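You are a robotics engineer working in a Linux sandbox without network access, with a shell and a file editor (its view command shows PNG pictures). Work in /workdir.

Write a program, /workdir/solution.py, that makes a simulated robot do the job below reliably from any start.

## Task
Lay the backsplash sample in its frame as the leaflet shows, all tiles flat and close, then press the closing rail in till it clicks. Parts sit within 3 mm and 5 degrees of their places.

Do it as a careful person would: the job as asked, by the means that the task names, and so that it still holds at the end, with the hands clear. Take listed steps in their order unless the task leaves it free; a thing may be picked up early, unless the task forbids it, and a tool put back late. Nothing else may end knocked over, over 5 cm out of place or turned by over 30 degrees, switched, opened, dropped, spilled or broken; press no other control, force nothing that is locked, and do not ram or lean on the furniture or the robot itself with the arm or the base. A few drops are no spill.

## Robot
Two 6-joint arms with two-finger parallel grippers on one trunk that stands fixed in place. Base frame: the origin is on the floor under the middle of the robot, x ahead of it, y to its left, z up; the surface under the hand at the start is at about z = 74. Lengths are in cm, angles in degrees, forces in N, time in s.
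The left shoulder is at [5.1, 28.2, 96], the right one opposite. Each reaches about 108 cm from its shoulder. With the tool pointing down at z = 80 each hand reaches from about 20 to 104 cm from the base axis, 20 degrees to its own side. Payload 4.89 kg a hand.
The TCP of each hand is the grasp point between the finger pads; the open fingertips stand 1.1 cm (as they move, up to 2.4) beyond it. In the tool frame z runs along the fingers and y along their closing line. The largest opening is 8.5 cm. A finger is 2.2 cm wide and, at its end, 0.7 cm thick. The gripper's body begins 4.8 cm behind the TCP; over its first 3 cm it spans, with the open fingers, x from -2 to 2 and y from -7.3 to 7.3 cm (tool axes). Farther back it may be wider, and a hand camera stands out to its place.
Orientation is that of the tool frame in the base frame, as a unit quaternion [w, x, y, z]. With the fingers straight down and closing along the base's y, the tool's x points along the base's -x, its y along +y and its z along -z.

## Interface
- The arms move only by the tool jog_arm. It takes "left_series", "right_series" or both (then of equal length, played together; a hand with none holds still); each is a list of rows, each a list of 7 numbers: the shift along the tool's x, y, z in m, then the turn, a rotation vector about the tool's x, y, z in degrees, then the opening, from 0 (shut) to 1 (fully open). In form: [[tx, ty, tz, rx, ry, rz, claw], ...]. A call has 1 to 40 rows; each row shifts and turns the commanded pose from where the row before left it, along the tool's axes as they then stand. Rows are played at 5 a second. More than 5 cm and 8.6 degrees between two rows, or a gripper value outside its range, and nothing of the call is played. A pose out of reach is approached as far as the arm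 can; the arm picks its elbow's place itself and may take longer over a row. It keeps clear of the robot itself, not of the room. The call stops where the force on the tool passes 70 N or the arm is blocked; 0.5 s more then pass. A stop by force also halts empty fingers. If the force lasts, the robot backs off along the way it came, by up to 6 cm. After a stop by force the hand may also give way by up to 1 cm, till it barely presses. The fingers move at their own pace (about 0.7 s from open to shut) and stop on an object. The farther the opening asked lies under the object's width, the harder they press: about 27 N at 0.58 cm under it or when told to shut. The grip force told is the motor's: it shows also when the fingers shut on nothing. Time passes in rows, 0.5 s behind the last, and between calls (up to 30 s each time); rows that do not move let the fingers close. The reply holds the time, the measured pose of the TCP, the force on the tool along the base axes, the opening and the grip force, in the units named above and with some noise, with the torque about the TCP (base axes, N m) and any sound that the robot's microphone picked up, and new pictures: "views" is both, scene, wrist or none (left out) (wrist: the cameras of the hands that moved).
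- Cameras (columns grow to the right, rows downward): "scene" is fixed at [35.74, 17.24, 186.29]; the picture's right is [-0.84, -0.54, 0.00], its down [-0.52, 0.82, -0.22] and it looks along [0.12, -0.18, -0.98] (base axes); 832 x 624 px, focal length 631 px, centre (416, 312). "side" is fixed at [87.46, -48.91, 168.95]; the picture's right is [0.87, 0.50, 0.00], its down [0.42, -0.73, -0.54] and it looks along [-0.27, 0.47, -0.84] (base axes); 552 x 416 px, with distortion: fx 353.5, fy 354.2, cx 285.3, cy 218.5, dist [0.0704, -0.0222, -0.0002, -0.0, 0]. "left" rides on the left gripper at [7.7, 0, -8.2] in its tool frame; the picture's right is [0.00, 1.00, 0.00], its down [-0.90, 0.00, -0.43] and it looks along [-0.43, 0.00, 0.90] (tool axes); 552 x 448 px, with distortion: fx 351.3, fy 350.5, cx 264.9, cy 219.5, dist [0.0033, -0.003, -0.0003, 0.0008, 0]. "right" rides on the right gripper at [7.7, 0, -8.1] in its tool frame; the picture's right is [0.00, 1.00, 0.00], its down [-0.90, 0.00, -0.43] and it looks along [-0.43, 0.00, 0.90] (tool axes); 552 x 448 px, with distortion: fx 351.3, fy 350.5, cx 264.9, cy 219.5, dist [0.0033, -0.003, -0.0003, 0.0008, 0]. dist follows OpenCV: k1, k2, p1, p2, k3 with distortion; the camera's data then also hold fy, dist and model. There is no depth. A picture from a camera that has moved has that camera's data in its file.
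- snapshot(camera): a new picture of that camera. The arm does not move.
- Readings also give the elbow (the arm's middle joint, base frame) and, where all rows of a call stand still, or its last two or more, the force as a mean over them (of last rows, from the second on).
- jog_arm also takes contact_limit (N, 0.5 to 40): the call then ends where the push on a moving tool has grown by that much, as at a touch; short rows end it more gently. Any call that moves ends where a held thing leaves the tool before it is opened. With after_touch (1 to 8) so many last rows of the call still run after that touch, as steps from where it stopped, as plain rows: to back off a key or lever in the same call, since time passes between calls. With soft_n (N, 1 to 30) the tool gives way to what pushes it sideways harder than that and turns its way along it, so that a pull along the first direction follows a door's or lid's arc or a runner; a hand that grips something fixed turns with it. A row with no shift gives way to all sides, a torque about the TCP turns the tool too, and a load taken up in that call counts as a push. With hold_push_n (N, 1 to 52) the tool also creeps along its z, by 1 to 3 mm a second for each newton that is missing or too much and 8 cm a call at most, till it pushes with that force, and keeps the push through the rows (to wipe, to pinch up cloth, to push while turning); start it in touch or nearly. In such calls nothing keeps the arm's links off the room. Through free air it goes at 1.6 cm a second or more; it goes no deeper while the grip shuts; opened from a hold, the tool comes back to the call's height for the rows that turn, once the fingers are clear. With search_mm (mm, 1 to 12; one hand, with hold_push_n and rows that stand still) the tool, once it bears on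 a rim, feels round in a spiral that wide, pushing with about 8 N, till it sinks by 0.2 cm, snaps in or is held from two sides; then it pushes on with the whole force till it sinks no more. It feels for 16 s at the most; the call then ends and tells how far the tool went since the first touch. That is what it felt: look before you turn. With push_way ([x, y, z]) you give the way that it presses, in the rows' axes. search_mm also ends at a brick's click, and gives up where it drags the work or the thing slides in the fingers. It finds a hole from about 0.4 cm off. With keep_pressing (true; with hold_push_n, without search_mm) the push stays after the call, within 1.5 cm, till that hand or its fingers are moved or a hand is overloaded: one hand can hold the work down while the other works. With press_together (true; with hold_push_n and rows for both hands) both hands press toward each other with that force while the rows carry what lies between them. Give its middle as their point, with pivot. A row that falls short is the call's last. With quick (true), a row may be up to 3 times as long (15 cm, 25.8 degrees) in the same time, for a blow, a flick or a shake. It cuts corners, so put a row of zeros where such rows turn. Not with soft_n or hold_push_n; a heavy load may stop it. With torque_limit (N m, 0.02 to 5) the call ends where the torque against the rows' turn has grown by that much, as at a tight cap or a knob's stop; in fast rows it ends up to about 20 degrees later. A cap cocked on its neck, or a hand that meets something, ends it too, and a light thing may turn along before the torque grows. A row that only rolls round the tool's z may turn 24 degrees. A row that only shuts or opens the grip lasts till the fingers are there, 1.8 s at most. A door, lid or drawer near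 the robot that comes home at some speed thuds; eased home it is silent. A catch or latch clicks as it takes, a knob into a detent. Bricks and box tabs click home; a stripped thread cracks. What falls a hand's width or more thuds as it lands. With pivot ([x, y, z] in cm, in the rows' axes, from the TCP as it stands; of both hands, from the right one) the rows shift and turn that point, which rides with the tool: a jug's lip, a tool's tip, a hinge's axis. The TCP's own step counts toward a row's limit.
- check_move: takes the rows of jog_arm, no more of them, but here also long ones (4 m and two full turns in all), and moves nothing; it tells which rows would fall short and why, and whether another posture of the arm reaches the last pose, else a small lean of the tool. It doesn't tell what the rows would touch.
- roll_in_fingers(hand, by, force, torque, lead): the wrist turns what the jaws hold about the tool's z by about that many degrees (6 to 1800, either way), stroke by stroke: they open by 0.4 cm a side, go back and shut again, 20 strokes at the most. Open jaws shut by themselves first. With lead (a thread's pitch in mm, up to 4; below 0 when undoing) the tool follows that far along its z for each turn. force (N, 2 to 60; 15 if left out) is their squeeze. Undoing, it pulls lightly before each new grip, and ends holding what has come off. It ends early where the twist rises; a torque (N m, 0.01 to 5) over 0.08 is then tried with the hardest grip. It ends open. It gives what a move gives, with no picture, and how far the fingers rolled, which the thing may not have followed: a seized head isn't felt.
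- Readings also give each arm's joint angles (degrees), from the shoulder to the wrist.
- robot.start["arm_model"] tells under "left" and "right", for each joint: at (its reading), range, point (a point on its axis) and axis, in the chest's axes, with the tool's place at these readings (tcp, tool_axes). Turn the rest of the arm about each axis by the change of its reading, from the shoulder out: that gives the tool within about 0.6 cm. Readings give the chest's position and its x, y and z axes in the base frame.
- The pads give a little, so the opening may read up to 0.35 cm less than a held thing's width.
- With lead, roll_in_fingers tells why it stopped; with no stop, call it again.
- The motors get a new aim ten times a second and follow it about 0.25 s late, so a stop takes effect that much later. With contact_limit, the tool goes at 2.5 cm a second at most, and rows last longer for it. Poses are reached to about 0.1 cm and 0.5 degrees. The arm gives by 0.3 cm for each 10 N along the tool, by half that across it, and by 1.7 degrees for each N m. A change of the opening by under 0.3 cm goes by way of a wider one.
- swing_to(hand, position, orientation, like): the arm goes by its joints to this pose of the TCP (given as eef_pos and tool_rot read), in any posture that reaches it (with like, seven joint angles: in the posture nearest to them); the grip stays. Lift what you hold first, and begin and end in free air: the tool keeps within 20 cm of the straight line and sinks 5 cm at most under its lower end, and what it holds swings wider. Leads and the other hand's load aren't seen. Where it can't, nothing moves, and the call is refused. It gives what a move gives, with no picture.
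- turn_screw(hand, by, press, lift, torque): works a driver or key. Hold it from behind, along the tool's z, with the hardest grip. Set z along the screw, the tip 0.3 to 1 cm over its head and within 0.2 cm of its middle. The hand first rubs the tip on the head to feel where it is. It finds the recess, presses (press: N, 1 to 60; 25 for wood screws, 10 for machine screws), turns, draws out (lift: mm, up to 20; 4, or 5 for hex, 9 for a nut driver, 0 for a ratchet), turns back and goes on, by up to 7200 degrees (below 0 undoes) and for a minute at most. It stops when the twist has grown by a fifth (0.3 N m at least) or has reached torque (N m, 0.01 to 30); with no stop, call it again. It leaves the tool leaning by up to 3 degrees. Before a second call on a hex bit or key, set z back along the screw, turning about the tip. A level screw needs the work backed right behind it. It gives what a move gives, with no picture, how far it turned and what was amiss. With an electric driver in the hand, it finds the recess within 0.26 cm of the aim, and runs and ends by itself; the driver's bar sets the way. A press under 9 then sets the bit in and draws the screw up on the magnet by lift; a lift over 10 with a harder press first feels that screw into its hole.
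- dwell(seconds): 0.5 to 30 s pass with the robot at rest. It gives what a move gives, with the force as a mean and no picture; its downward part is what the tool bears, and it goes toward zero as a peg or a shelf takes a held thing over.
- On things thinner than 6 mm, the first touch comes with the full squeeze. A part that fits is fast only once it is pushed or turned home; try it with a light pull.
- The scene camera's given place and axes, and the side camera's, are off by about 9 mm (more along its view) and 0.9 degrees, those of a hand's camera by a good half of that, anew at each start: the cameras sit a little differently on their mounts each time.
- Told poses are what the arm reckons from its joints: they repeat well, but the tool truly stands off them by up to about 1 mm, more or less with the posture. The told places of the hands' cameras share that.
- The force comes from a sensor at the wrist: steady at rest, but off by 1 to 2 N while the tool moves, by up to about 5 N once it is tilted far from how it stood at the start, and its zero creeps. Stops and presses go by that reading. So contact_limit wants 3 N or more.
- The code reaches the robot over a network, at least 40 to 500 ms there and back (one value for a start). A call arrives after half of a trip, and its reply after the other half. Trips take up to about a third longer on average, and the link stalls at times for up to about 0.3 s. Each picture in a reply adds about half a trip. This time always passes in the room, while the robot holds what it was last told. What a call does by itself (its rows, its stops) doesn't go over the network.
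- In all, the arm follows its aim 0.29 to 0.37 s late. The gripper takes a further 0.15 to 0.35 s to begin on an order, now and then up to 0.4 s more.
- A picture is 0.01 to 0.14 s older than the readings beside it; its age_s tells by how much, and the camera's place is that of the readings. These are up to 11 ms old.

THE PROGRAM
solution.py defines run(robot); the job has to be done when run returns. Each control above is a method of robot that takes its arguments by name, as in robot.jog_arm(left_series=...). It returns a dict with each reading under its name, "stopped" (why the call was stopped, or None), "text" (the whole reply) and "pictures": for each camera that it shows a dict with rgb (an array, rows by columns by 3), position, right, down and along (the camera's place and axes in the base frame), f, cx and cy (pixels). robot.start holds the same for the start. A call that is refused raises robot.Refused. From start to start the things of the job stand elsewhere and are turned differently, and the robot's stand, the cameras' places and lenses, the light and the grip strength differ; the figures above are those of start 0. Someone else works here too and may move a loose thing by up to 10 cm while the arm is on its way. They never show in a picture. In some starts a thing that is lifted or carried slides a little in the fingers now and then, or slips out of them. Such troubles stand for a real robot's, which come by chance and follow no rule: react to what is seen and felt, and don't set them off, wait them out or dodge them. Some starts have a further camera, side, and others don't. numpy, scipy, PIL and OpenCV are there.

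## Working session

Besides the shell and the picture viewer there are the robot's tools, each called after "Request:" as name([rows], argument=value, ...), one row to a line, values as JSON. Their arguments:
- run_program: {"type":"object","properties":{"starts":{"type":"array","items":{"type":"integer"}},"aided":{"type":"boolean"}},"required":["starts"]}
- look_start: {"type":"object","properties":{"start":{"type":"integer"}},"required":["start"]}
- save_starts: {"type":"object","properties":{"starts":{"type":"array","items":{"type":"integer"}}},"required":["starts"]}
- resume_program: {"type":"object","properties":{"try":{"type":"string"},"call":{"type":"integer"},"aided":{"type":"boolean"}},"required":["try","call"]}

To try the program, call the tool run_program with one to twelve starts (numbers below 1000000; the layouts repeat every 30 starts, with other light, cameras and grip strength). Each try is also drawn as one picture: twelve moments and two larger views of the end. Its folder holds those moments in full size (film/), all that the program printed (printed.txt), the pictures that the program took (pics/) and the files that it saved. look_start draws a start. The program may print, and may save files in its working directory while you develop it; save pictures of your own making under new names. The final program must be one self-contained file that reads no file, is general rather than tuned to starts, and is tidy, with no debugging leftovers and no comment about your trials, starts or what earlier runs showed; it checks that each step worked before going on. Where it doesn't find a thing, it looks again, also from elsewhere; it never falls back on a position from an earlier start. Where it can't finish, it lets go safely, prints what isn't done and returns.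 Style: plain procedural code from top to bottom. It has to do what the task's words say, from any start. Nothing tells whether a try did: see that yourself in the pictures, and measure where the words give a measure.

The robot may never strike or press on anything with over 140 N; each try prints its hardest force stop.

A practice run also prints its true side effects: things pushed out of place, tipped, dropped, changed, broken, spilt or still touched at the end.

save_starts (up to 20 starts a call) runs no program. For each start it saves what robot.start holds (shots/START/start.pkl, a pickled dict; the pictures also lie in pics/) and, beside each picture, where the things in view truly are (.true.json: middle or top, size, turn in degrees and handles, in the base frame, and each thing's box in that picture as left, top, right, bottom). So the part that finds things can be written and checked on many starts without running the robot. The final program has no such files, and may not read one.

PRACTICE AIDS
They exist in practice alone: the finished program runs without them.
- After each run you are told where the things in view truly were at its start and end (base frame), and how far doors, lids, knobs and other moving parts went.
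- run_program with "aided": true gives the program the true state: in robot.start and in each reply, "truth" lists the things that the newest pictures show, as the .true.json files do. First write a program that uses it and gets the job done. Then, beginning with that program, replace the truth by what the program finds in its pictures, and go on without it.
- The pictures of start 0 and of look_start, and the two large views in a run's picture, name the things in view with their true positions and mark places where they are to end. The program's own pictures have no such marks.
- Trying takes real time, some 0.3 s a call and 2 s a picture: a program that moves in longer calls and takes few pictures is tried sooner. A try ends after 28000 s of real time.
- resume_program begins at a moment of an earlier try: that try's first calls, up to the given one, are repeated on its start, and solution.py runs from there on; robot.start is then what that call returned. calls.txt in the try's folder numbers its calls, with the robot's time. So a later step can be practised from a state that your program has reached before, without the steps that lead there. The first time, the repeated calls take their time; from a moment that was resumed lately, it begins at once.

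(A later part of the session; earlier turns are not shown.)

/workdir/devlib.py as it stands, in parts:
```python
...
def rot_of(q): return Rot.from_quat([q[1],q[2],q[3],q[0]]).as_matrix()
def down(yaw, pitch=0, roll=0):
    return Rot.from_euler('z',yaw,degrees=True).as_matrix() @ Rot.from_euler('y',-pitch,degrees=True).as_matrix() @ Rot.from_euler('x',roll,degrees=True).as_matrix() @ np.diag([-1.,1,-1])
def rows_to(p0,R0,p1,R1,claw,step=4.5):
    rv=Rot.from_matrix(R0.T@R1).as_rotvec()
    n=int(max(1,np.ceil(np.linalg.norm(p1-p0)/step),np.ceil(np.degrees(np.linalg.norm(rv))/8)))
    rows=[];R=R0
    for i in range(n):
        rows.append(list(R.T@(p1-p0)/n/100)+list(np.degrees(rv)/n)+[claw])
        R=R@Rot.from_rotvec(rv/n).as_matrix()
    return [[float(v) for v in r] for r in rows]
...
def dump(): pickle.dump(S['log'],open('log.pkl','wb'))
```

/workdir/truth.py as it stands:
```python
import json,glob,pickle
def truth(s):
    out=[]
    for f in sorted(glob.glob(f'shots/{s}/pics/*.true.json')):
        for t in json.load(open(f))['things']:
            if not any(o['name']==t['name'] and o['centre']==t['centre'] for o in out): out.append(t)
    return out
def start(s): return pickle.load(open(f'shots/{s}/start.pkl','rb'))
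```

View /workdir/pics/a.png

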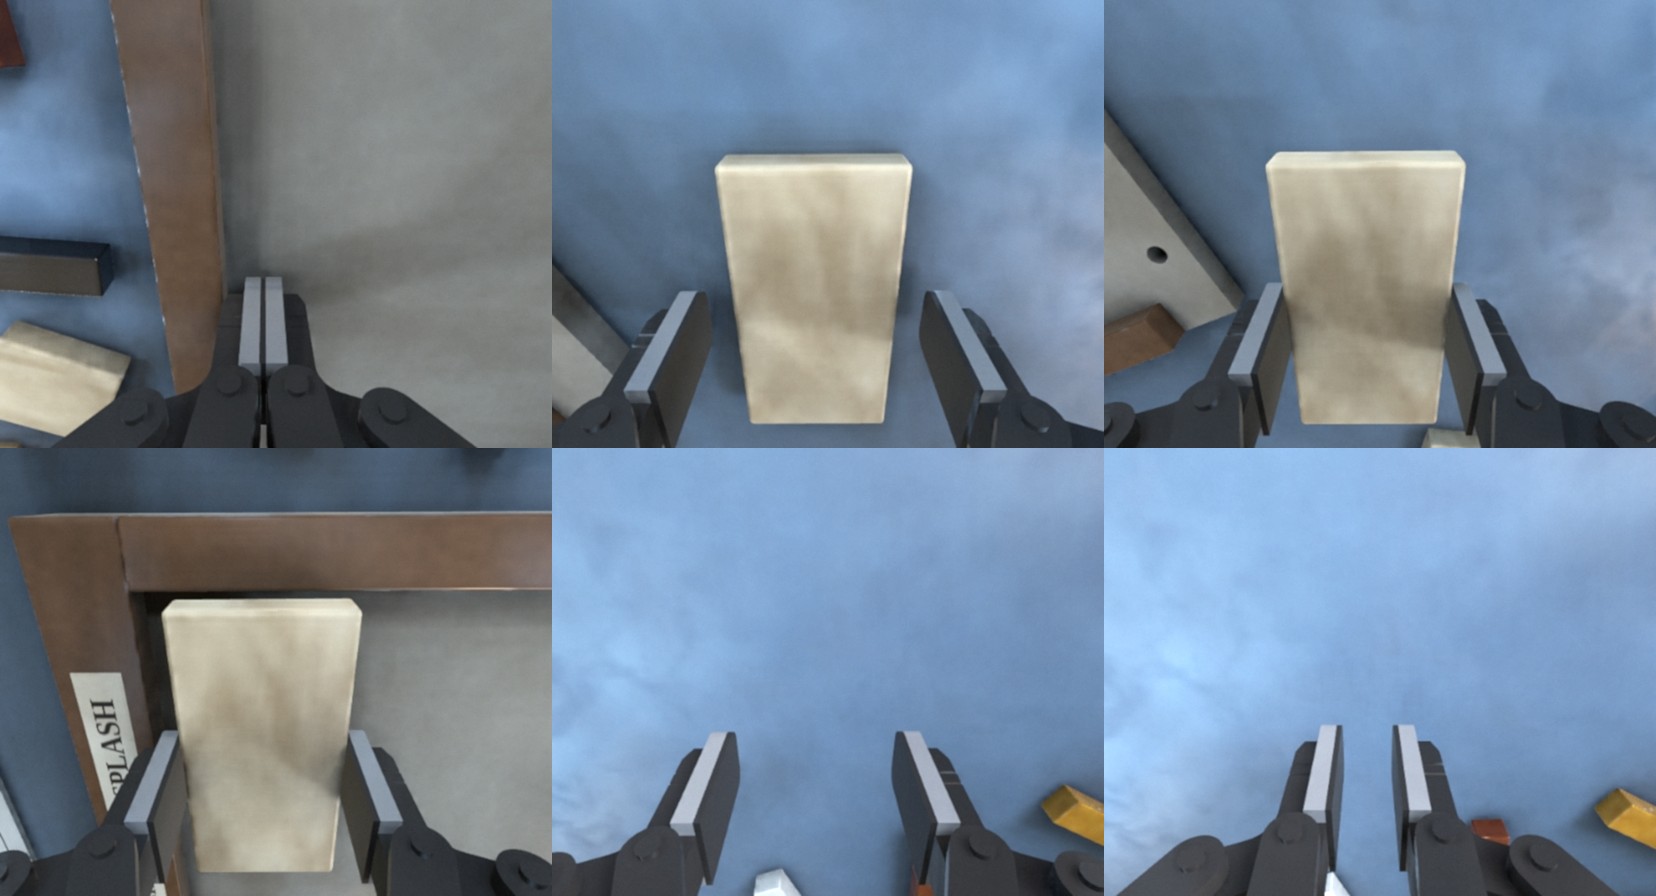

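View /workdir/runs/006_start22/film.png

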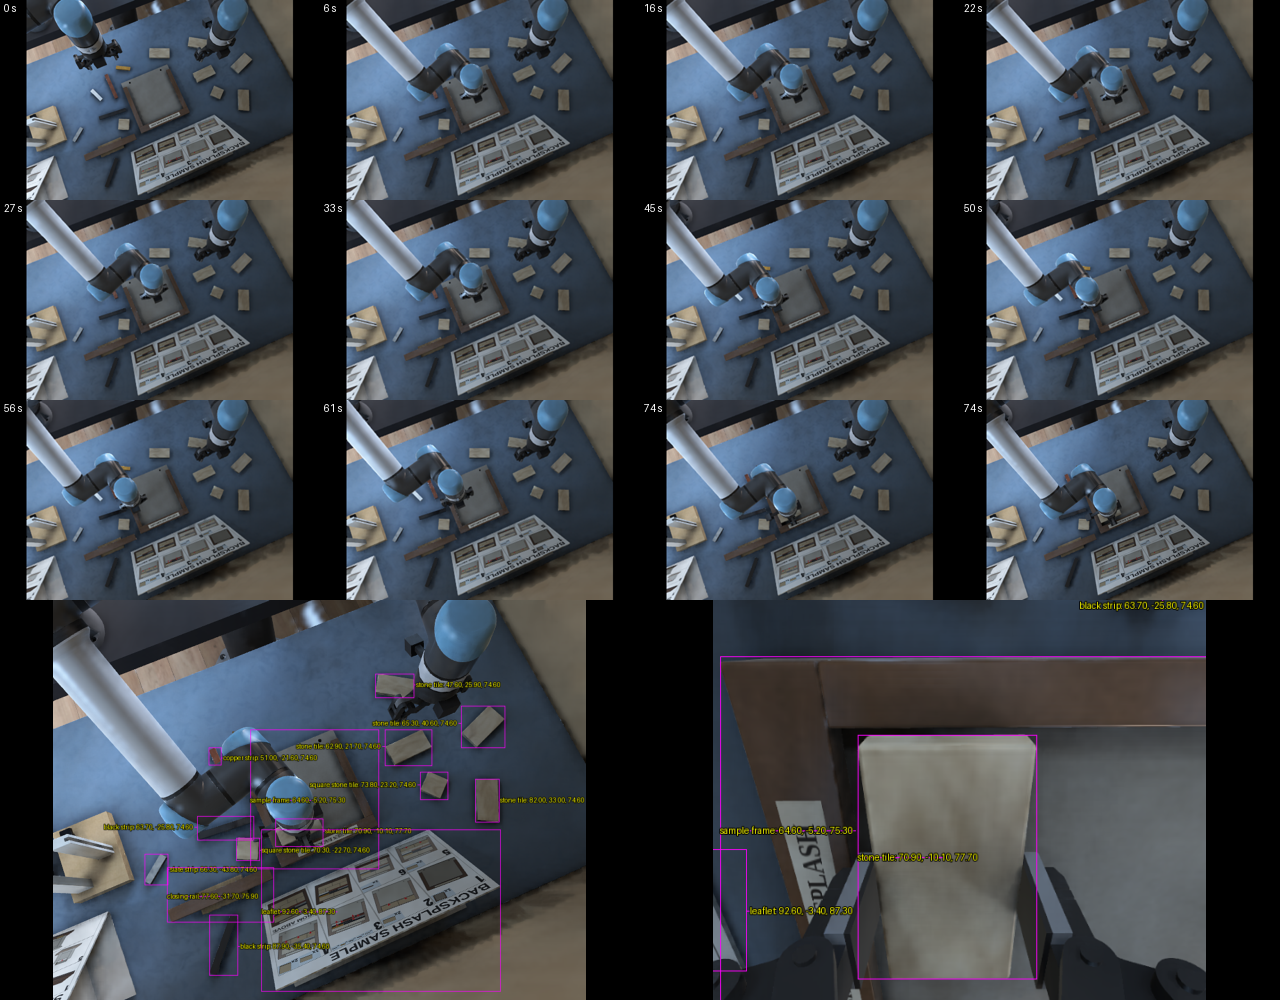

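```bash
cd /workdir; python3 -c "
from truth import *
import numpy as np
for s in range(0,30,3):
    st=start(s)
    for h in ('left','right'):
        p=st['pictures'][h]
        from scipy.spatial.transform import Rotation as Rot
        q=st[h+'_tool_rot']; R=Rot.from_quat([q[1],q[2],q[3],q[0]]).as_matrix()
        print(s,h,p['rgb'].shape,p['f'],p['fy'],p['cx'],p['cy'],p['dist'],p['model'],np.round(R.T@(p['position']-st[h+'_eef_pos']),2),np.round(R.T@p['along'],3),np.round(R.T@p['right'],3))
"
cat > geo.py <<'E'
import numpy as np, cv2, json, glob
from scipy.spatial.transform import Rotation as Rot
from scipy.optimize import least_squares
from scipy.ndimage import map_coordinates, gaussian_filter1d
def load(f):
    c=json.load(open(f[:-4]+'.json')); c['rgb']=cv2.imread(f)[:,:,::-1].copy()
    for k in('position','right','down','along','dist'): c[k]=np.array(c[k],float)
    return c
def cam(c,x):
    R=np.array([c['right'],c['down'],c['along']]).T
    U,_,V=np.linalg.svd(R); R=U@V
    return c['position']+R@x[:3], R@Rot.from_rotvec(np.radians(x[3:6])).as_matrix()
def proj(c,x,P):
    o,R=cam(c,x); Q=(P-o)@R; a=Q[...,0]/Q[...,2]; b=Q[...,1]/Q[...,2]
    k1,k2,p1,p2,k3=c['dist']; r=a*a+b*b; g=1+r*(k1+r*(k2+r*k3))
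    return np.stack([c['f']*(a*g+2*p1*a*b+p2*(r+2*a*a))+c['cx'],c['fy']*(b*g+p1*(r+2*b*b)+2*p2*a*b)+c['cy']],-1)
def edges(g):
    W,L,a,vt,ve,zf,zt,hx,hv,hr=g
    E=[]
    for s in(-1,1):
        E+=[('otop',(s*W,ve,zt),(s*W,L,zt),None),('obot',(s*W,-L,0),(s*W,L,0),(s,0,0)),('itop',(s*a,ve,zt),(s*a,vt,zt),None),('ibot',(s*a,ve,zf),(s*a,vt,zf),(-s,0,0)),
            ('etop',(s*a,ve,zt),(s*W,ve,zt),None),('ebot',(s*a,ve,zf),(s*W,ve,zf),(0,-1,0)),('oflo',(s*W,-L,zf),(s*W,ve,zf),None),('omid',(s*W,ve,zf),(s*W,L,zf),(s,0,0))]
    E+=[('btop',(-W,L,zt),(W,L,zt),None),('bbot',(-W,L,0),(W,L,0),(0,1,0)),('bmid',(-W,L,zf),(W,L,zf),(0,1,0)),('ttop',(-a,vt,zt),(a,vt,zt),None),('tbot',(-a,vt,zf),(a,vt,zf),(0,-1,0)),('ftop',(-W,-L,zf),(W,-L,zf),None),('fbot',(-W,-L,0),(W,-L,0),(0,-1,0))]
    for s in(-1,1):
        for t in np.arange(8)*np.pi/4:
            m=np.array([s*hx+hr*np.cos(t),hv+hr*np.sin(t),zf]); d=np.array([-np.sin(t),np.cos(t),0])*.1
            E.append(('hole',m-d,m+d,None))
    return E
def world(pose,P):
    return np.asarray(P,float)@Rot.from_euler('z',pose[2],degrees=True).as_matrix().T+[pose[0],pose[1],74]
if __name__=='__main__':
    cs=[load(f) for f in sorted(glob.glob('runs/005_start22/pics/*right.png'))[1:18]]
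    cs+=[load(f) for f in sorted(glob.glob('runs/004_start22/pics/*right.png'))[7:10]]
    x=np.r_[np.zeros(6),64.6,-4.8,-90,12,12.9,10.1,9.9,-10.1,1.4,2.7,8,-11.5,.4]
    for rng in(12,8,5,4,3,2.5,2.5):
        obs=[]
        for ci,c in enumerate(cs):
            im=cv2.GaussianBlur(np.sqrt(c['rgb'].astype(np.float32)),(0,0),.7); o,_=cam(c,x[:6])
            for ei,(n,A,B,nn) in enumerate(edges(x[9:])):
                A,B=world(x[6:9],[A,B])
                if nn is not None:
                    nw=world([0,0,x[8]],nn)-[0,0,74]
                    if nw@(o-A)/np.linalg.norm(o-(A+B)/2)<.15: continue
                k=max(1,int(np.linalg.norm(B-A)/.8))
                for t in (np.arange(k)+.5)/k:
                    P=A+(B-A)*t; p=proj(c,x[:6],P); q=proj(c,x[:6],P+(B-A)*1e-3); d=(q-p)/np.linalg.norm(q-p); nm=np.array([-d[1],d[0]])
                    if not(8<p[0]<544 and 8<p[1]<440) or (p[1]>290 and not 160<p[0]<380): continue
                    s=np.arange(-rng-1,rng+1.1,.5); al=np.arange(-3,4) if n!='hole' else np.arange(-1,2)
                    G=p+s[:,None,None]*nm+al[None,:,None]*d
                    pr=cv2.remap(im,G[...,0].astype(np.float32),G[...,1].astype(np.float32),cv2.INTER_LINEAR).mean(1)
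                    gm=np.linalg.norm(pr[2:]-pr[:-2],axis=1); s=s[1:-1]
                    j=np.argmax(gm*np.exp(-.5*(s/rng)**2))
                    j=max(j-1,0)+np.argmax(gm[max(j-1,0):j+2])
                    if j in(0,len(s)-1) or gm[j]<.25: continue
                    off=s[j]+.25*(gm[j-1]-gm[j+1])/(gm[j-1]-2*gm[j]+gm[j+1]-1e-9)
                    obs.append((ci,ei,t,*(p+off*nm),*nm))
        O=np.array(obs); ci=O[:,0].astype(int); ei=O[:,1].astype(int)
        free=np.arange(9) if rng>8 else np.r_[0:9,11:len(x)]
        def res(z):
            y=x.copy(); y[free]=z; E=edges(y[9:]); A=np.array([e[1] for e in E]); B=np.array([e[2] for e in E])
            P=world(y[6:9],A[ei]+(B[ei]-A[ei])*O[:,2:3]); r=np.zeros(len(O))
            for i,c in enumerate(cs):
                m=ci==i; r[m]=((proj(c,y[:6],P[m])-O[m,3:5])*O[m,5:7]).sum(1)
            return r
        sol=least_squares(res,x[free],loss='cauchy',f_scale=max(.5,rng/6)); x[free]=sol.x
        print(rng,len(O),np.median(abs(sol.fun)).round(2),x.round(3).tolist())
    E=edges(x[9:])
    for i,e in enumerate(E[:23]):
        m=ei==i
        if m.any(): print(e[0],m.sum(),np.median(sol.fun[m]).round(2),np.median(abs(sol.fun[m]-np.median(sol.fun[m]))).round(2),end=' | ')
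    print(); print([np.median(abs(sol.fun[ci==i])).round(2).item() for i in range(len(cs))])
    np.save('x22.npy',x)
    out=[]
    for i in (18,19,5,16):
        c=cs[i]; im=cv2.resize(np.clip(c['rgb'][:,:,::-1]*1.5,0,255).astype(np.uint8),None,fx=1.75,fy=1.75,interpolation=cv2.INTER_CUBIC)
        for n,A,B,nn in E:
            P=world(x[6:9],np.linspace(A,B,40 if n!='hole' else 1))
            for p in proj(c,x[:6],P):
                if abs(p).max()<2000: cv2.circle(im,tuple(np.round((p+.5)*1.75-.5).astype(int)),1,(0,255,0),-1)
        out.append(im)
    cv2.imwrite('pics/a.png',np.vstack([np.hstack(out[:2]),np.hstack(out[2:])]))
E
time python3 geo.py
```

```text
0 left (448, 552, 3) 351.3 350.5 264.9 219.5 [ 0.0033 -0.003  -0.0003  0.0008  0.    ] radial [ 7.73  0.21 -8.11] [-0.431 -0.001  0.903] [0.001 1.    0.002]
0 right (448, 552, 3) 351.3 350.5 264.9 219.5 [ 0.0033 -0.003  -0.0003  0.0008  0.    ] radial [ 7.63  0.   -8.07] [-0.431 -0.001  0.902] [0.    1.    0.001]
3 left (448, 552, 3) 351.3 350.5 264.9 219.5 [ 0.0033 -0.003  -0.0003  0.0008  0.    ] radial [ 7.75  0.12 -8.11] [-0.431  0.001  0.903] [ 0.     1.    -0.001]
3 right (448, 552, 3) 351.3 350.5 264.9 219.5 [ 0.0033 -0.003  -0.0003  0.0008  0.    ] radial [ 7.65 -0.01 -8.1 ] [-0.43   0.002  0.903] [ 0.001  1.    -0.001]
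6 left (448, 552, 3) 351.3 350.5 264.9 219.5 [ 0.0033 -0.003  -0.0003  0.0008  0.    ] radial [ 7.7   0.14 -8.12] [-0.432  0.001  0.902] [ 0.001  1.    -0.001]
6 right (448, 552, 3) 351.3 350.5 264.9 219.5 [ 0.0033 -0.003  -0.0003  0.0008  0.    ] radial [ 7.63 -0.01 -8.06] [-0.431  0.001  0.902] [ 0.  1. -0.]
9 left (448, 552, 3) 351.3 350.5 264.9 219.5 [ 0.0033 -0.003  -0.0003  0.0008  0.    ] radial [ 7.57 -0.13 -8.1 ] [-0.431  0.003  0.902] [ 0.     1.    -0.003]
9 right (448, 552, 3) 351.3 350.5 264.9 219.5 [ 0.0033 -0.003  -0.0003  0.0008  0.    ] radial [ 7.7  -0.02 -8.08] [-0.43   0.002  0.903] [-0.001  1.    -0.003]
12 left (448, 552, 3) 351.3 350.5 264.9 219.5 [ 0.0033 -0.003  -0.0003  0.0008  0.    ] radial [ 7.63  0.14 -8.09] [-0.432  0.001  0.902] [0.001 1.    0.   ]
12 right (448, 552, 3) 351.3 350.5 264.9 219.5 [ 0.0033 -0.003  -0.0003  0.0008  0.    ] radial [ 7.66 -0.03 -8.06] [-0.432  0.001  0.902] [ 0.002  1.    -0.   ]
15 left (448, 552, 3) 351.3 350.5 264.9 219.5 [ 0.0033 -0.003  -0.0003  0.0008  0.    ] radial [ 7.64 -0.15 -8.11] [-0.429  0.001  0.903] [0.002 1.    0.   ]
15 right (448, 552, 3) 351.3 350.5 264.9 219.5 [ 0.0033 -0.003  -0.0003  0.0008  0.    ] radial [ 7.74  0.01 -8.08] [-0.429 -0.     0.903] [0.001 1.    0.001]
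18 left (448, 552, 3) 351.3 350.5 264.9 219.5 [ 0.0033 -0.003  -0.0003  0.0008  0.    ] radial [ 7.74  0.1  -8.13] [-0.43  -0.001  0.903] [-0.     1.     0.001]
18 right (448, 552, 3) 351.3 350.5 264.9 219.5 [ 0.0033 -0.003  -0.0003  0.0008  0.    ] radial [ 7.65  0.02 -8.1 ] [-0.43  -0.001  0.903] [-0.     1.     0.001]
21 left (448, 552, 3) 351.3 350.5 264.9 219.5 [ 0.0033 -0.003  -0.0003  0.0008  0.    ] radial [ 7.56 -0.03 -8.1 ] [-0.43   0.001  0.903] [-0.001  1.    -0.001]
21 right (448, 552, 3) 351.3 350.5 264.9 219.5 [ 0.0033 -0.003  -0.0003  0.0008  0.    ] radial [ 7.72 -0.04 -8.06] [-0.432 -0.     0.902] [0.001 1.    0.001]
24 left (448, 552, 3) 351.3 350.5 264.9 219.5 [ 0.0033 -0.003  -0.0003  0.0008  0.    ] radial [ 7.81  0.05 -8.11] [-0.431  0.001  0.902] [-0.001  1.    -0.001]
24 right (448, 552, 3) 351.3 350.5 264.9 219.5 [ 0.0033 -0.003  -0.0003  0.0008  0.    ] radial [ 7.67  0.05 -8.08] [-0.43   0.     0.903] [-0.001  1.    -0.001]
27 left (448, 552, 3) 351.3 350.5 264.9 219.5 [ 0.0033 -0.003  -0.0003  0.0008  0.    ] radial [ 7.74  0.13 -8.13] [-0.429  0.     0.903] [-0.  1. -0.]
27 right (448, 552, 3) 351.3 350.5 264.9 219.5 [ 0.0033 -0.003  -0.0003  0.0008  0.    ] radial [ 7.64  0.05 -8.09] [-0.429  0.     0.903] [-0.  1. -0.]
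12 4203 1.03 [-0.019, -0.221, 0.696, -0.136, 0.185, 0.128, 64.546, -4.908, -89.961, 12.0, 12.9, 10.1, 9.9, -10.1, 1.4, 2.7, 8.0, -11.5, 0.4]
8 4095 0.37 [-0.005, -0.325, 0.865, -0.203, 0.158, 0.15, 64.539, -4.91, -89.992, 12.0, 12.9, 10.064, 10.078, -10.015, 1.269, 2.503, 8.005, -11.502, 0.38]
5 4018 0.31 [0.004, -0.318, 0.864, -0.207, 0.142, 0.145, 64.546, -4.908, -89.99, 12.0, 12.9, 10.061, 10.069, -10.017, 1.282, 2.519, 8.004, -11.505, 0.38]
4 3979 0.29 [0.008, -0.322, 0.865, -0.215, 0.133, 0.149, 64.548, -4.906, -89.991, 12.0, 12.9, 10.062, 10.063, -10.019, 1.283, 2.518, 8.004, -11.506, 0.379]
3 4025 0.27 [0.011, -0.328, 0.863, -0.229, 0.125, 0.158, 64.548, -4.904, -89.994, 12.0, 12.9, 10.064, 10.064, -10.021, 1.286, 2.519, 8.006, -11.505, 0.378]
2.5 4065 0.27 [0.01, -0.332, 0.866, -0.234, 0.129, 0.158, 64.548, -4.904, -89.992, 12.0, 12.9, 10.064, 10.064, -10.022, 1.283, 2.516, 8.005, -11.505, 0.378]
2.5 4064 0.27 [0.01, -0.333, 0.866, -0.236, 0.128, 0.158, 64.548, -4.904, -89.992, 12.0, 12.9, 10.064, 10.063, -10.022, 1.283, 2.516, 8.005, -11.505, 0.378]
otop 340 -0.02 0.17 | obot 31 0.0 0.09 | itop 338 -0.04 0.45 | ibot 287 0.02 0.25 | etop 22 0.13 0.5 | ebot 6 -0.01 0.18 | oflo 31 -0.11 0.1 | omid 26 0.17 0.23 | otop 372 -0.14 0.29 | obot 32 0.13 0.11 | itop 384 0.07 0.29 | ibot 280 -0.12 0.18 | etop 24 -0.05 0.18 | ebot 8 0.42 0.39 | oflo 36 0.03 0.28 | omid 27 0.36 0.12 | btop 351 -0.03 0.23 | ttop 375 -0.17 0.28 | tbot 354 0.05 0.18 | ftop 407 -0.09 0.23 | fbot 106 0.39 0.46 | 
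[0.23, 0.22, 0.28, 0.24, 0.21, 0.36, 0.33, 0.31, 0.23, 0.21, 0.19, 0.2, 0.28, 0.22, 0.32, 0.46, 0.27, 0.21, 0.43, 0.78]
real	0m9.162s
user	0m10.839s
sys	0m0.243s
```

View /workdir/pics/a.png

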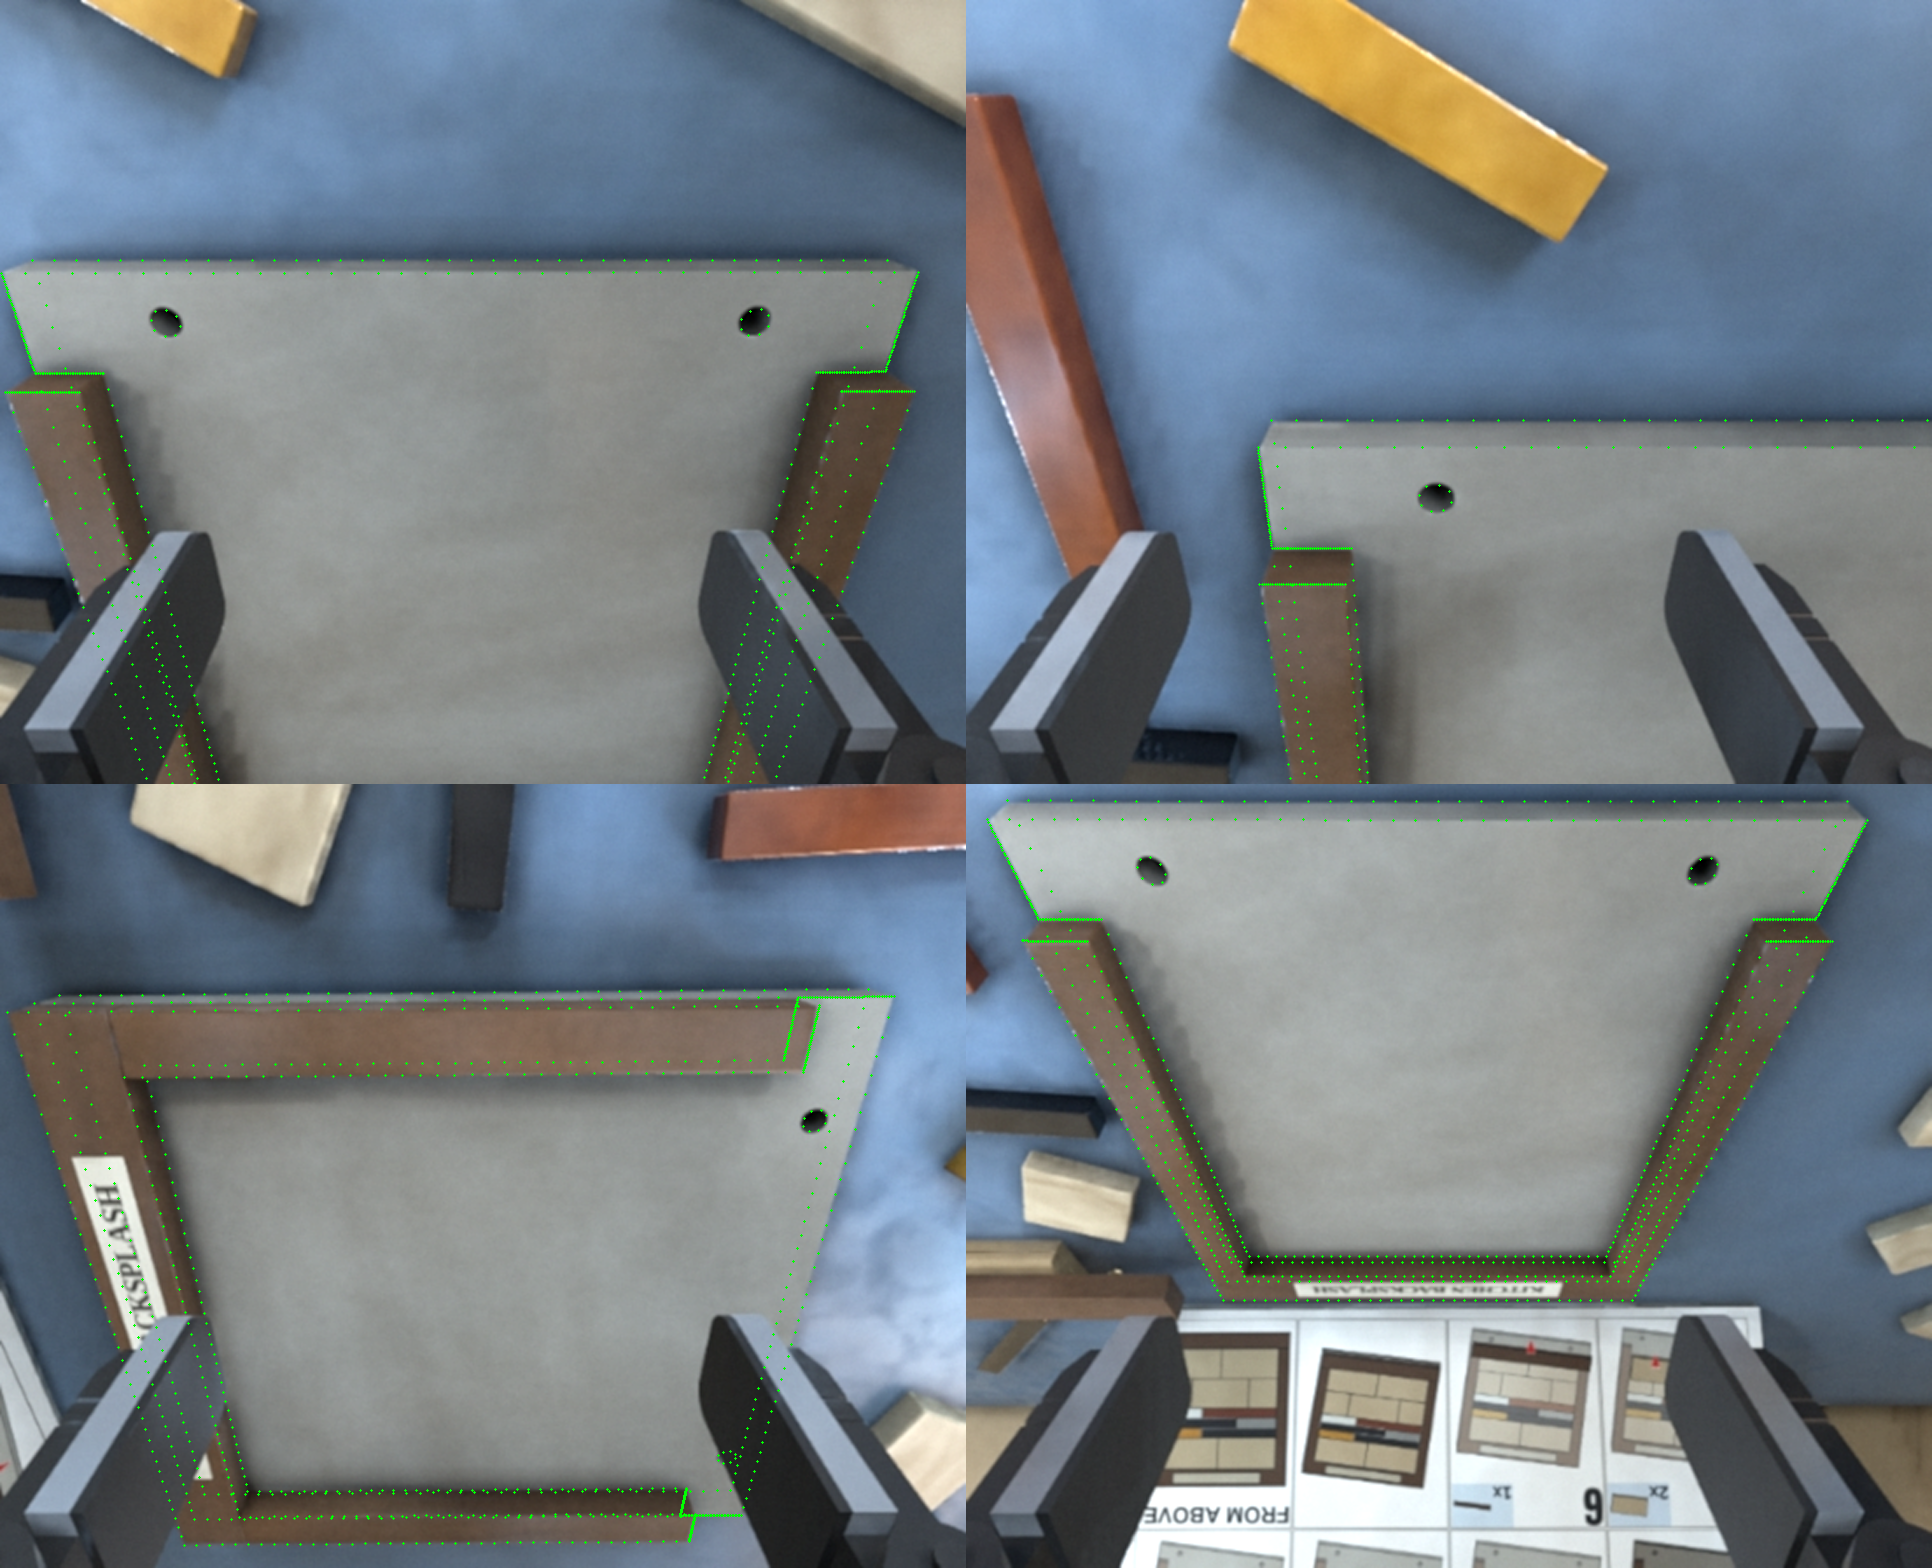

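```bash
cd /workdir
cat > exp.py <<'E'
def run(robot):
    T=[]
    def note(st):
        for t in st.get('truth',[]):
            if not any(o['name']==t['name'] and np.hypot(*(np.array(o['centre'])-t['centre'])[:2])<1 for o in T): T.append(t)
    aim={h:(np.array(robot.start[h+'_eef_pos']),rot_of(robot.start[h+'_tool_rot'])) for h in('left','right')}
    log=[]
    def mv(goals,claw=1,shot=True,tag=''):
        rows={h:rows_to(*aim[h],np.array(p,float),R,claw) for h,(p,R) in goals.items()}
        n=max(map(len,rows.values()))+1
        st=robot.jog_arm(**{h+'_series':r+[[0,0,0,0,0,0,claw]]*(n-len(r)) for h,r in rows.items()},views='wrist' if shot else 'none')
        for h,(p,R) in goals.items():
            aim[h]=(np.array(p,float),R)
            if np.linalg.norm(aim[h][0]-st[h+'_eef_pos'])>.3:
                print('short',tag,h,p,st[h+'_eef_pos'],st['stopped']); aim[h]=(np.array(st[h+'_eef_pos']),rot_of(st[h+'_tool_rot']))
        note(st); st['tag']=tag; log.append(st)
    note(robot.start)
    try:
        mv({h:(np.r_[aim[h][0][:2],112],aim[h][1]) for h in aim},shot=False)
        for r,l in [((86,-20),(86,26)),((68,-36),(68,42)),((48,-18),(48,22))]:
            mv({'right':((*r,112),down(0,-12)),'left':((*l,112),down(0,-12))},tag='survey')
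        f=[t for t in T if t['name']=='sample frame'][0]; c=np.array(f['centre'][:2])
        for h,s in(('left',1),('right',-1)):
            o='left' if h=='right' else 'right'
            mv({o:((40,-s*45,110),down(0))},shot=False)
            for yaw,z,back in [(0,100,4),(90*s,90,1),(0,90,6),(-90*s,90,1)]:
                d=np.array([np.cos(np.radians(yaw)),np.sin(np.radians(yaw))])
                mv({h:((*(c-back*d),z),down(yaw))},tag='frame')
            mv({h:((*c,101),down(0))},shot=False)
            things=[t for t in T if (t['centre'][1]>c[1])==(h=='left') and ('strip' in t['name'] or 'stone' in t['name'] or t['name']=='closing rail')]
            things=[t for t in things if t['centre'][0]<c[0]+14 and t['centre'][1]>c[1]-36]
            things.sort(key=lambda t:-abs(t['centre'][1]))
            if h=='left': things=things[:2]
            else: things=[t for t in things if 'stone' not in t['name']][:5]
            for t in things:
                yaw=(t['yaw']+90)%180-90; p=np.array(t['centre'][:2]); claw=(t['size'][1]+2.5)/8.5
                mv({h:((*p,88),down(yaw))},claw,tag=t['name']); log[-1]['thing']=t
            mv({h:((*aim[h][0][:2],105),down(0))},shot=False)
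    finally:
        pickle.dump((T,log),open('log.pkl','wb'))
E
cat devlib.py exp.py > solution.py
```

```text
(no output)
```

Request:
run_program(starts=[24,28,13,4,0,1], aided=true)

```text
start 24: the program ran to its end; ended at 68 s after 23 calls; force stops 0; side effects: none; picture: runs/007_start24/film.png
truly, at the start (base frame, cm): sample frame middle [43.8, 0.4, 75.3], turned -22.0 degrees; stone tile middle [39.7, 26.7, 74.6], turned -64.0 degrees; stone tile middle [51.9, 29.4, 74.6], turned 70.0 degrees; black strip middle [49.0, -26.6, 74.6], turned -9.0 degrees; amber strip middle [73.5, -5.9, 74.6], turned -25.0 degrees; slate strip middle [64.2, -36.3, 74.6], turned 49.0 degrees; black strip middle [42.5, -20.0, 74.6], turned 172.0 degrees; copper strip middle [41.9, -32.7, 74.6], turned -13.0 degrees; pearl strip middle [63.4, -16.2, 74.6], turned -65.0 degrees; square stone tile middle [62.9, 31.8, 74.6], turned 58.0 degrees; stone tile middle [64.2, 3.8, 74.6], turned 94.0 degrees; square stone tile middle [55.8, -37.8, 74.6], turned 164.0 degrees; stone tile middle [65.8, 41.8, 74.6], turned 156.0 degrees; stone tile middle [67.7, 15.1, 74.6], turned 176.0 degrees; closing rail middle [78.7, -28.6, 75.9], turned -93.0 degrees; rail holder middle [78.7, -28.6, 74.8], turned -93.0 degrees
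truly, at the end (base frame, cm): sample frame middle [43.8, 0.4, 75.3], turned -22.0 degrees; stone tile middle [39.7, 26.7, 74.6], turned -64.0 degrees; stone tile middle [51.9, 29.4, 74.6], turned 70.0 degrees; black strip middle [49.0, -26.6, 74.6], turned -9.0 degrees; amber strip middle [73.5, -5.9, 74.6], turned -25.0 degrees; slate strip middle [64.2, -36.3, 74.6], turned 49.0 degrees; black strip middle [42.5, -20.0, 74.6], turned 172.0 degrees; copper strip middle [41.9, -32.7, 74.6], turned -13.0 degrees; pearl strip middle [63.4, -16.2, 74.6], turned -65.0 degrees; square stone tile middle [62.9, 31.8, 74.6], turned 58.0 degrees; stone tile middle [64.2, 3.8, 74.6], turned 94.0 degrees; square stone tile middle [55.8, -37.8, 74.6], turned 164.0 degrees; stone tile middle [65.8, 41.8, 74.6], turned 156.0 degrees; stone tile middle [67.7, 15.1, 74.6], turned 176.0 degrees; closing rail middle [78.7, -28.6, 75.9], turned -93.0 degrees; drilled stile middle [58.6, -52.5, 85.4], turned -90.0 degrees
short survey right (86, -20, 112) [81.11, -21.4, 111.96] None
short survey left (86, 26, 112) [79.3, 31.7, 111.98] None
short frame left (np.float64(39.8), np.float64(0.4), 100) [39.84, 0.26, 100.29] None

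start 28: the program ran to its end; ended at 78 s after 25 calls; force stops 0; side effects: none; picture: runs/007_start28/film.png
truly, at the start (base frame, cm): sample frame middle [68.0, 3.8, 75.3], turned 91.0 degrees; stone tile middle [97.2, 33.0, 74.6], turned -47.0 degrees; stone tile middle [56.4, 49.5, 74.6], turned 99.0 degrees; black strip middle [41.3, -18.1, 74.6], turned 178.0 degrees; amber strip middle [62.9, -31.8, 74.6], turned -5.0 degrees; slate strip middle [44.8, -33.8, 74.6], turned 65.0 degrees; black strip middle [48.6, -8.4, 74.6], turned 69.0 degrees; copper strip middle [61.3, -18.6, 74.6], turned -75.0 degrees; pearl strip middle [55.2, -24.4, 74.6], turned 75.0 degrees; square stone tile middle [59.5, 32.3, 74.6], turned 52.0 degrees; stone tile middle [49.7, 33.0, 74.6], turned 66.0 degrees; square stone tile middle [90.9, -29.2, 74.6], turned -87.0 degrees; stone tile middle [85.5, 40.0, 74.6], turned 72.0 degrees; stone tile middle [70.6, 25.8, 74.6], turned 141.0 degrees; closing rail middle [73.1, -22.3, 75.2], turned 73.0 degrees; drilled stile middle [63.6, -42.5, 85.4], turned -90.0 degrees
truly, at the end (base frame, cm): sample frame middle [68.0, 3.8, 75.3], turned 91.0 degrees; stone tile middle [97.2, 33.0, 74.6], turned -47.0 degrees; stone tile middle [56.4, 49.5, 74.6], turned 99.0 degrees; black strip middle [41.3, -18.1, 74.6], turned 178.0 degrees; amber strip middle [62.9, -31.8, 74.6], turned -5.0 degrees; slate strip middle [44.8, -33.8, 74.6], turned 65.0 degrees; black strip middle [48.6, -8.4, 74.6], turned 69.0 degrees; copper strip middle [61.3, -18.6, 74.6], turned -75.0 degrees; pearl strip middle [55.2, -24.4, 74.6], turned 75.0 degrees; square stone tile middle [59.5, 32.3, 74.6], turned 52.0 degrees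; stone tile middle [49.7, 33.0, 74.6], turned 66.0 degrees; square stone tile middle [90.9, -29.2, 74.6], turned -87.0 degrees; stone tile middle [85.5, 40.0, 74.6], turned 72.0 degrees; stone tile middle [70.6, 25.8, 74.6], turned 141.0 degrees; closing rail middle [73.1, -22.3, 75.2], turned 73.0 degrees; drilled stile middle [63.6, -42.5, 85.4], turned -90.0 degrees
short survey right (86, -20, 112) [78.25, -17.58, 111.91] None
short survey left (86, 26, 112) [82.14, 29.16, 111.91] None
short  left (np.float64(49.7), np.float64(33.0), 105) [49.71, 32.85, 105.28] None

start 13: the program ran to its end; ended at 77 s after 25 calls; force stops 0; side effects: none; picture: runs/007_start13/film.png
truly, at the start (base frame, cm): sample frame middle [69.7, -3.9, 75.3], turned -87.0 degrees; stone tile middle [51.5, 22.8, 74.6], turned -148.0 degrees; stone tile middle [49.1, 35.7, 74.6], turned -120.0 degrees; black strip middle [56.1, -30.8, 74.6], turned -140.0 degrees; amber strip middle [67.2, -40.3, 74.6], turned -94.0 degrees; slate strip middle [44.1, -30.5, 74.6], turned 86.0 degrees; black strip middle [75.7, -26.8, 74.6], turned -103.0 degrees; copper strip middle [67.3, -27.4, 74.6], turned -60.0 degrees; pearl strip middle [37.3, -36.6, 74.6], turned 54.0 degrees; square stone tile middle [94.6, 19.5, 74.6], turned 125.0 degrees; stone tile middle [67.7, 19.0, 74.6], turned -59.0 degrees; square stone tile middle [72.5, -42.6, 74.6], turned 88.0 degrees; stone tile middle [46.8, 0.3, 74.6], turned -116.0 degrees; stone tile middle [78.4, 17.1, 74.6], turned -92.0 degrees; closing rail middle [82.8, -37.9, 75.9], turned -87.0 degrees; drilled stile middle [63.6, -52.5, 85.4], turned -90.0 degrees
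truly, at the end (base frame, cm): sample frame middle [69.7, -3.9, 75.3], turned -87.0 degrees; stone tile middle [51.5, 22.8, 74.6], turned -148.0 degrees; stone tile middle [49.1, 35.7, 74.6], turned -120.0 degrees; black strip middle [56.1, -30.8, 74.6], turned -140.0 degrees; amber strip middle [67.2, -40.3, 74.6], turned -94.0 degrees; slate strip middle [44.1, -30.5, 74.6], turned 86.0 degrees; black strip middle [75.7, -26.8, 74.6], turned -103.0 degrees; copper strip middle [67.3, -27.4, 74.6], turned -60.0 degrees; pearl strip middle [37.3, -36.6, 74.6], turned 54.0 degrees; square stone tile middle [94.6, 19.5, 74.6], turned 125.0 degrees; stone tile middle [67.7, 19.0, 74.6], turned -59.0 degrees; square stone tile middle [72.5, -42.6, 74.6], turned 88.0 degrees; stone tile middle [46.8, 0.3, 74.6], turned -116.0 degrees; stone tile middle [78.4, 17.1, 74.6], turned -92.0 degrees; closing rail middle [82.8, -37.9, 75.9], turned -87.0 degrees; drilled stile middle [63.6, -52.5, 85.4], turned -90.0 degrees
short survey right (86, -20, 112) [73.68, -23.2, 111.95] None
short survey left (86, 26, 112) [82.05, 26.21, 111.85] None
short stone tile left (np.float64(49.1), np.float64(35.7), 88) [49.0, 35.63, 88.31] None

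start 4: the program ran to its end; ended at 80 s after 25 calls; force stops 0; side effects: none; picture: runs/007_start4/film.png
truly, at the start (base frame, cm): sample frame middle [76.6, 4.9, 75.3], turned -94.0 degrees; stone tile middle [57.6, 16.5, 74.6], turned -92.0 degrees; stone tile middle [52.6, 30.2, 74.6], turned 0.0 degrees; black strip middle [64.3, -25.4, 74.6], turned 97.0 degrees; amber strip middle [49.6, 4.2, 74.6], turned -120.0 degrees; slate strip middle [45.6, -10.4, 74.6], turned -58.0 degrees; black strip middle [78.7, -19.6, 74.6], turned 66.0 degrees; copper strip middle [69.2, -16.2, 74.6], turned -86.0 degrees; pearl strip middle [78.5, -35.3, 74.6], turned -148.0 degrees; square stone tile middle [47.2, 41.0, 74.6], turned 90.0 degrees; stone tile middle [86.3, 27.3, 74.6], turned 159.0 degrees; square stone tile middle [47.4, -27.5, 74.6], turned 101.0 degrees; stone tile middle [69.1, 48.9, 74.6], turned 139.0 degrees; stone tile middle [99.5, 46.4, 74.6], turned 63.0 degrees; closing rail middle [87.0, -24.4, 75.9], turned -94.0 degrees; drilled stile middle [68.6, -42.5, 85.4], turned -90.0 degrees
truly, at the end (base frame, cm): sample frame middle [76.6, 4.9, 75.3], turned -94.0 degrees; stone tile middle [57.6, 16.5, 74.6], turned -92.0 degrees; stone tile middle [52.6, 30.2, 74.6], turned 0.0 degrees; black strip middle [64.3, -25.4, 74.6], turned 97.0 degrees; amber strip middle [49.6, 4.2, 74.6], turned -120.0 degrees; slate strip middle [45.6, -10.4, 74.6], turned -58.0 degrees; black strip middle [78.7, -19.6, 74.6], turned 66.0 degrees; copper strip middle [69.2, -16.2, 74.6], turned -86.0 degrees; pearl strip middle [78.5, -35.3, 74.6], turned -148.0 degrees; square stone tile middle [47.2, 41.0, 74.6], turned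 90.0 degrees; stone tile middle [86.3, 27.3, 74.6], turned 159.0 degrees; square stone tile middle [47.4, -27.5, 74.6], turned 101.0 degrees; stone tile middle [69.1, 48.9, 74.6], turned 139.0 degrees; stone tile middle [99.5, 46.4, 74.6], turned 63.0 degrees; closing rail middle [87.0, -24.4, 75.9], turned -94.0 degrees; drilled stile middle [68.6, -42.5, 85.4], turned -90.0 degrees
short survey right (86, -20, 112) [78.05, -18.59, 112.04] None
short survey left (86, 26, 112) [81.91, 27.63, 112.06] None

start 0: the program ran to its end; ended at 73 s after 25 calls; force stops 0; side effects: none; picture: runs/007_start0/film.png
truly, at the start (base frame, cm): sample frame middle [67.3, -0.2, 75.3], turned 89.0 degrees; stone tile middle [42.3, 12.2, 74.6], turned -173.0 degrees; stone tile middle [43.2, 23.9, 74.6], turned -59.0 degrees; black strip middle [43.7, -24.9, 74.6], turned 141.0 degrees; amber strip middle [43.6, -14.9, 74.6], turned 131.0 degrees; slate strip middle [43.5, -35.6, 74.6], turned 129.0 degrees; black strip middle [65.9, -21.4, 74.6], turned -74.0 degrees; copper strip middle [52.7, -22.0, 74.6], turned 96.0 degrees; pearl strip middle [81.0, -35.5, 74.6], turned 86.0 degrees; square stone tile middle [46.8, 40.2, 74.6], turned -178.0 degrees; stone tile middle [43.9, -2.0, 74.6], turned -67.0 degrees; square stone tile middle [60.0, -39.0, 74.6], turned 168.0 degrees; stone tile middle [74.4, 18.7, 74.6], turned -25.0 degrees; stone tile middle [83.5, 33.4, 74.6], turned -11.0 degrees; closing rail middle [74.1, -26.4, 75.9], turned -99.0 degrees; drilled stile middle [58.6, -47.5, 85.4], turned -90.0 degrees
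truly, at the end (base frame, cm): sample frame middle [67.3, -0.2, 75.3], turned 89.0 degrees; stone tile middle [42.3, 12.2, 74.6], turned -173.0 degrees; stone tile middle [43.2, 23.9, 74.6], turned -59.0 degrees; black strip middle [43.7, -24.9, 74.6], turned 141.0 degrees; amber strip middle [43.6, -14.9, 74.6], turned 131.0 degrees; slate strip middle [43.5, -35.6, 74.6], turned 129.0 degrees; black strip middle [65.9, -21.4, 74.6], turned -74.0 degrees; copper strip middle [52.7, -22.0, 74.6], turned 96.0 degrees; pearl strip middle [81.0, -35.5, 74.6], turned 86.0 degrees; square stone tile middle [46.8, 40.2, 74.6], turned -178.0 degrees; stone tile middle [43.9, -2.0, 74.6], turned -67.0 degrees; square stone tile middle [60.0, -39.0, 74.6], turned 168.0 degrees; stone tile middle [74.4, 18.7, 74.6], turned -25.0 degrees; stone tile middle [83.5, 33.4, 74.6], turned -11.0 degrees; closing rail middle [74.1, -26.4, 75.9], turned -99.0 degrees; drilled stile middle [58.6, -47.5, 85.4], turned -90.0 degrees
short survey right (86, -20, 112) [69.59, -18.78, 111.96] None
short survey left (86, 26, 112) [81.92, 25.67, 111.97] None
short  right (np.float64(52.7), np.float64(-22.0), 105) [52.64, -22.07, 105.29] None

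start 1: the program ran to its end; ended at 69 s after 25 calls; force stops 0; side effects: none; picture: runs/007_start1/film.png
truly, at the start (base frame, cm): sample frame middle [66.8, -4.2, 75.3], turned 8.0 degrees; stone tile middle [38.3, 7.7, 74.6], turned -87.0 degrees; stone tile middle [33.2, 22.7, 74.6], turned -117.0 degrees; black strip middle [42.0, -24.9, 74.6], turned 13.0 degrees; amber strip middle [62.2, -32.5, 74.6], turned 34.0 degrees; slate strip middle [62.1, -43.9, 74.6], turned 45.0 degrees; black strip middle [67.2, -22.1, 74.6], turned -175.0 degrees; copper strip middle [36.9, -7.9, 74.6], turned 73.0 degrees; pearl strip middle [51.2, -33.3, 74.6], turned -126.0 degrees; square stone tile middle [86.4, 38.0, 74.6], turned -101.0 degrees; stone tile middle [64.1, 17.0, 74.6], turned -90.0 degrees; square stone tile middle [41.9, -38.0, 74.6], turned -110.0 degrees; stone tile middle [52.4, 31.5, 74.6], turned 63.0 degrees; stone tile middle [76.8, 19.8, 74.6], turned -98.0 degrees; closing rail middle [78.4, -32.6, 75.9], turned -91.0 degrees; rail holder middle [78.4, -32.6, 74.8], turned -91.0 degrees
truly, at the end (base frame, cm): sample frame middle [66.8, -4.2, 75.3], turned 8.0 degrees; stone tile middle [38.3, 7.7, 74.6], turned -87.0 degrees; stone tile middle [33.2, 22.7, 74.6], turned -117.0 degrees; black strip middle [42.0, -24.9, 74.6], turned 13.0 degrees; amber strip middle [62.2, -32.5, 74.6], turned 34.0 degrees; slate strip middle [62.1, -43.9, 74.6], turned 45.0 degrees; black strip middle [67.2, -22.1, 74.6], turned -175.0 degrees; copper strip middle [36.9, -7.9, 74.6], turned 73.0 degrees; pearl strip middle [51.2, -33.3, 74.6], turned -126.0 degrees; square stone tile middle [86.4, 38.0, 74.6], turned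 -101.0 degrees; stone tile middle [64.1, 17.0, 74.6], turned -90.0 degrees; square stone tile middle [41.9, -38.0, 74.6], turned -110.0 degrees; stone tile middle [52.4, 31.5, 74.6], turned 63.0 degrees; stone tile middle [76.8, 19.8, 74.6], turned -98.0 degrees; closing rail middle [78.4, -32.6, 75.9], turned -91.0 degrees; rail holder middle [78.4, -32.6, 74.8], turned -91.0 degrees
short survey right (86, -20, 112) [78.12, -19.61, 112.07] None
short survey left (86, 26, 112) [82.12, 27.24, 111.94] None
```

```bash
cd /workdir; ls -la --time-style=full-iso runs/*/log.pkl
```

```text
-rw-r--r-- 1 agent agent  5422420 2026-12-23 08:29:35.985937587 +0000 runs/006_start22/log.pkl
-rw-r--r-- 1 agent agent 15697318 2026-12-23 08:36:00.769920306 +0000 runs/007_start0/log.pkl
-rw-r--r-- 1 agent agent 15697643 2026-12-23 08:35:58.853920393 +0000 runs/007_start1/log.pkl
-rw-r--r-- 1 agent agent 15697002 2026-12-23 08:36:11.593919820 +0000 runs/007_start13/log.pkl
-rw-r--r-- 1 agent agent 14203657 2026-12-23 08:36:26.833919136 +0000 runs/007_start24/log.pkl
-rw-r--r-- 1 agent agent 15697454 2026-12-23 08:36:34.393918796 +0000 runs/007_start28/log.pkl
-rw-r--r-- 1 agent agent 15697407 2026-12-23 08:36:13.661919728 +0000 runs/007_start4/log.pkl
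```

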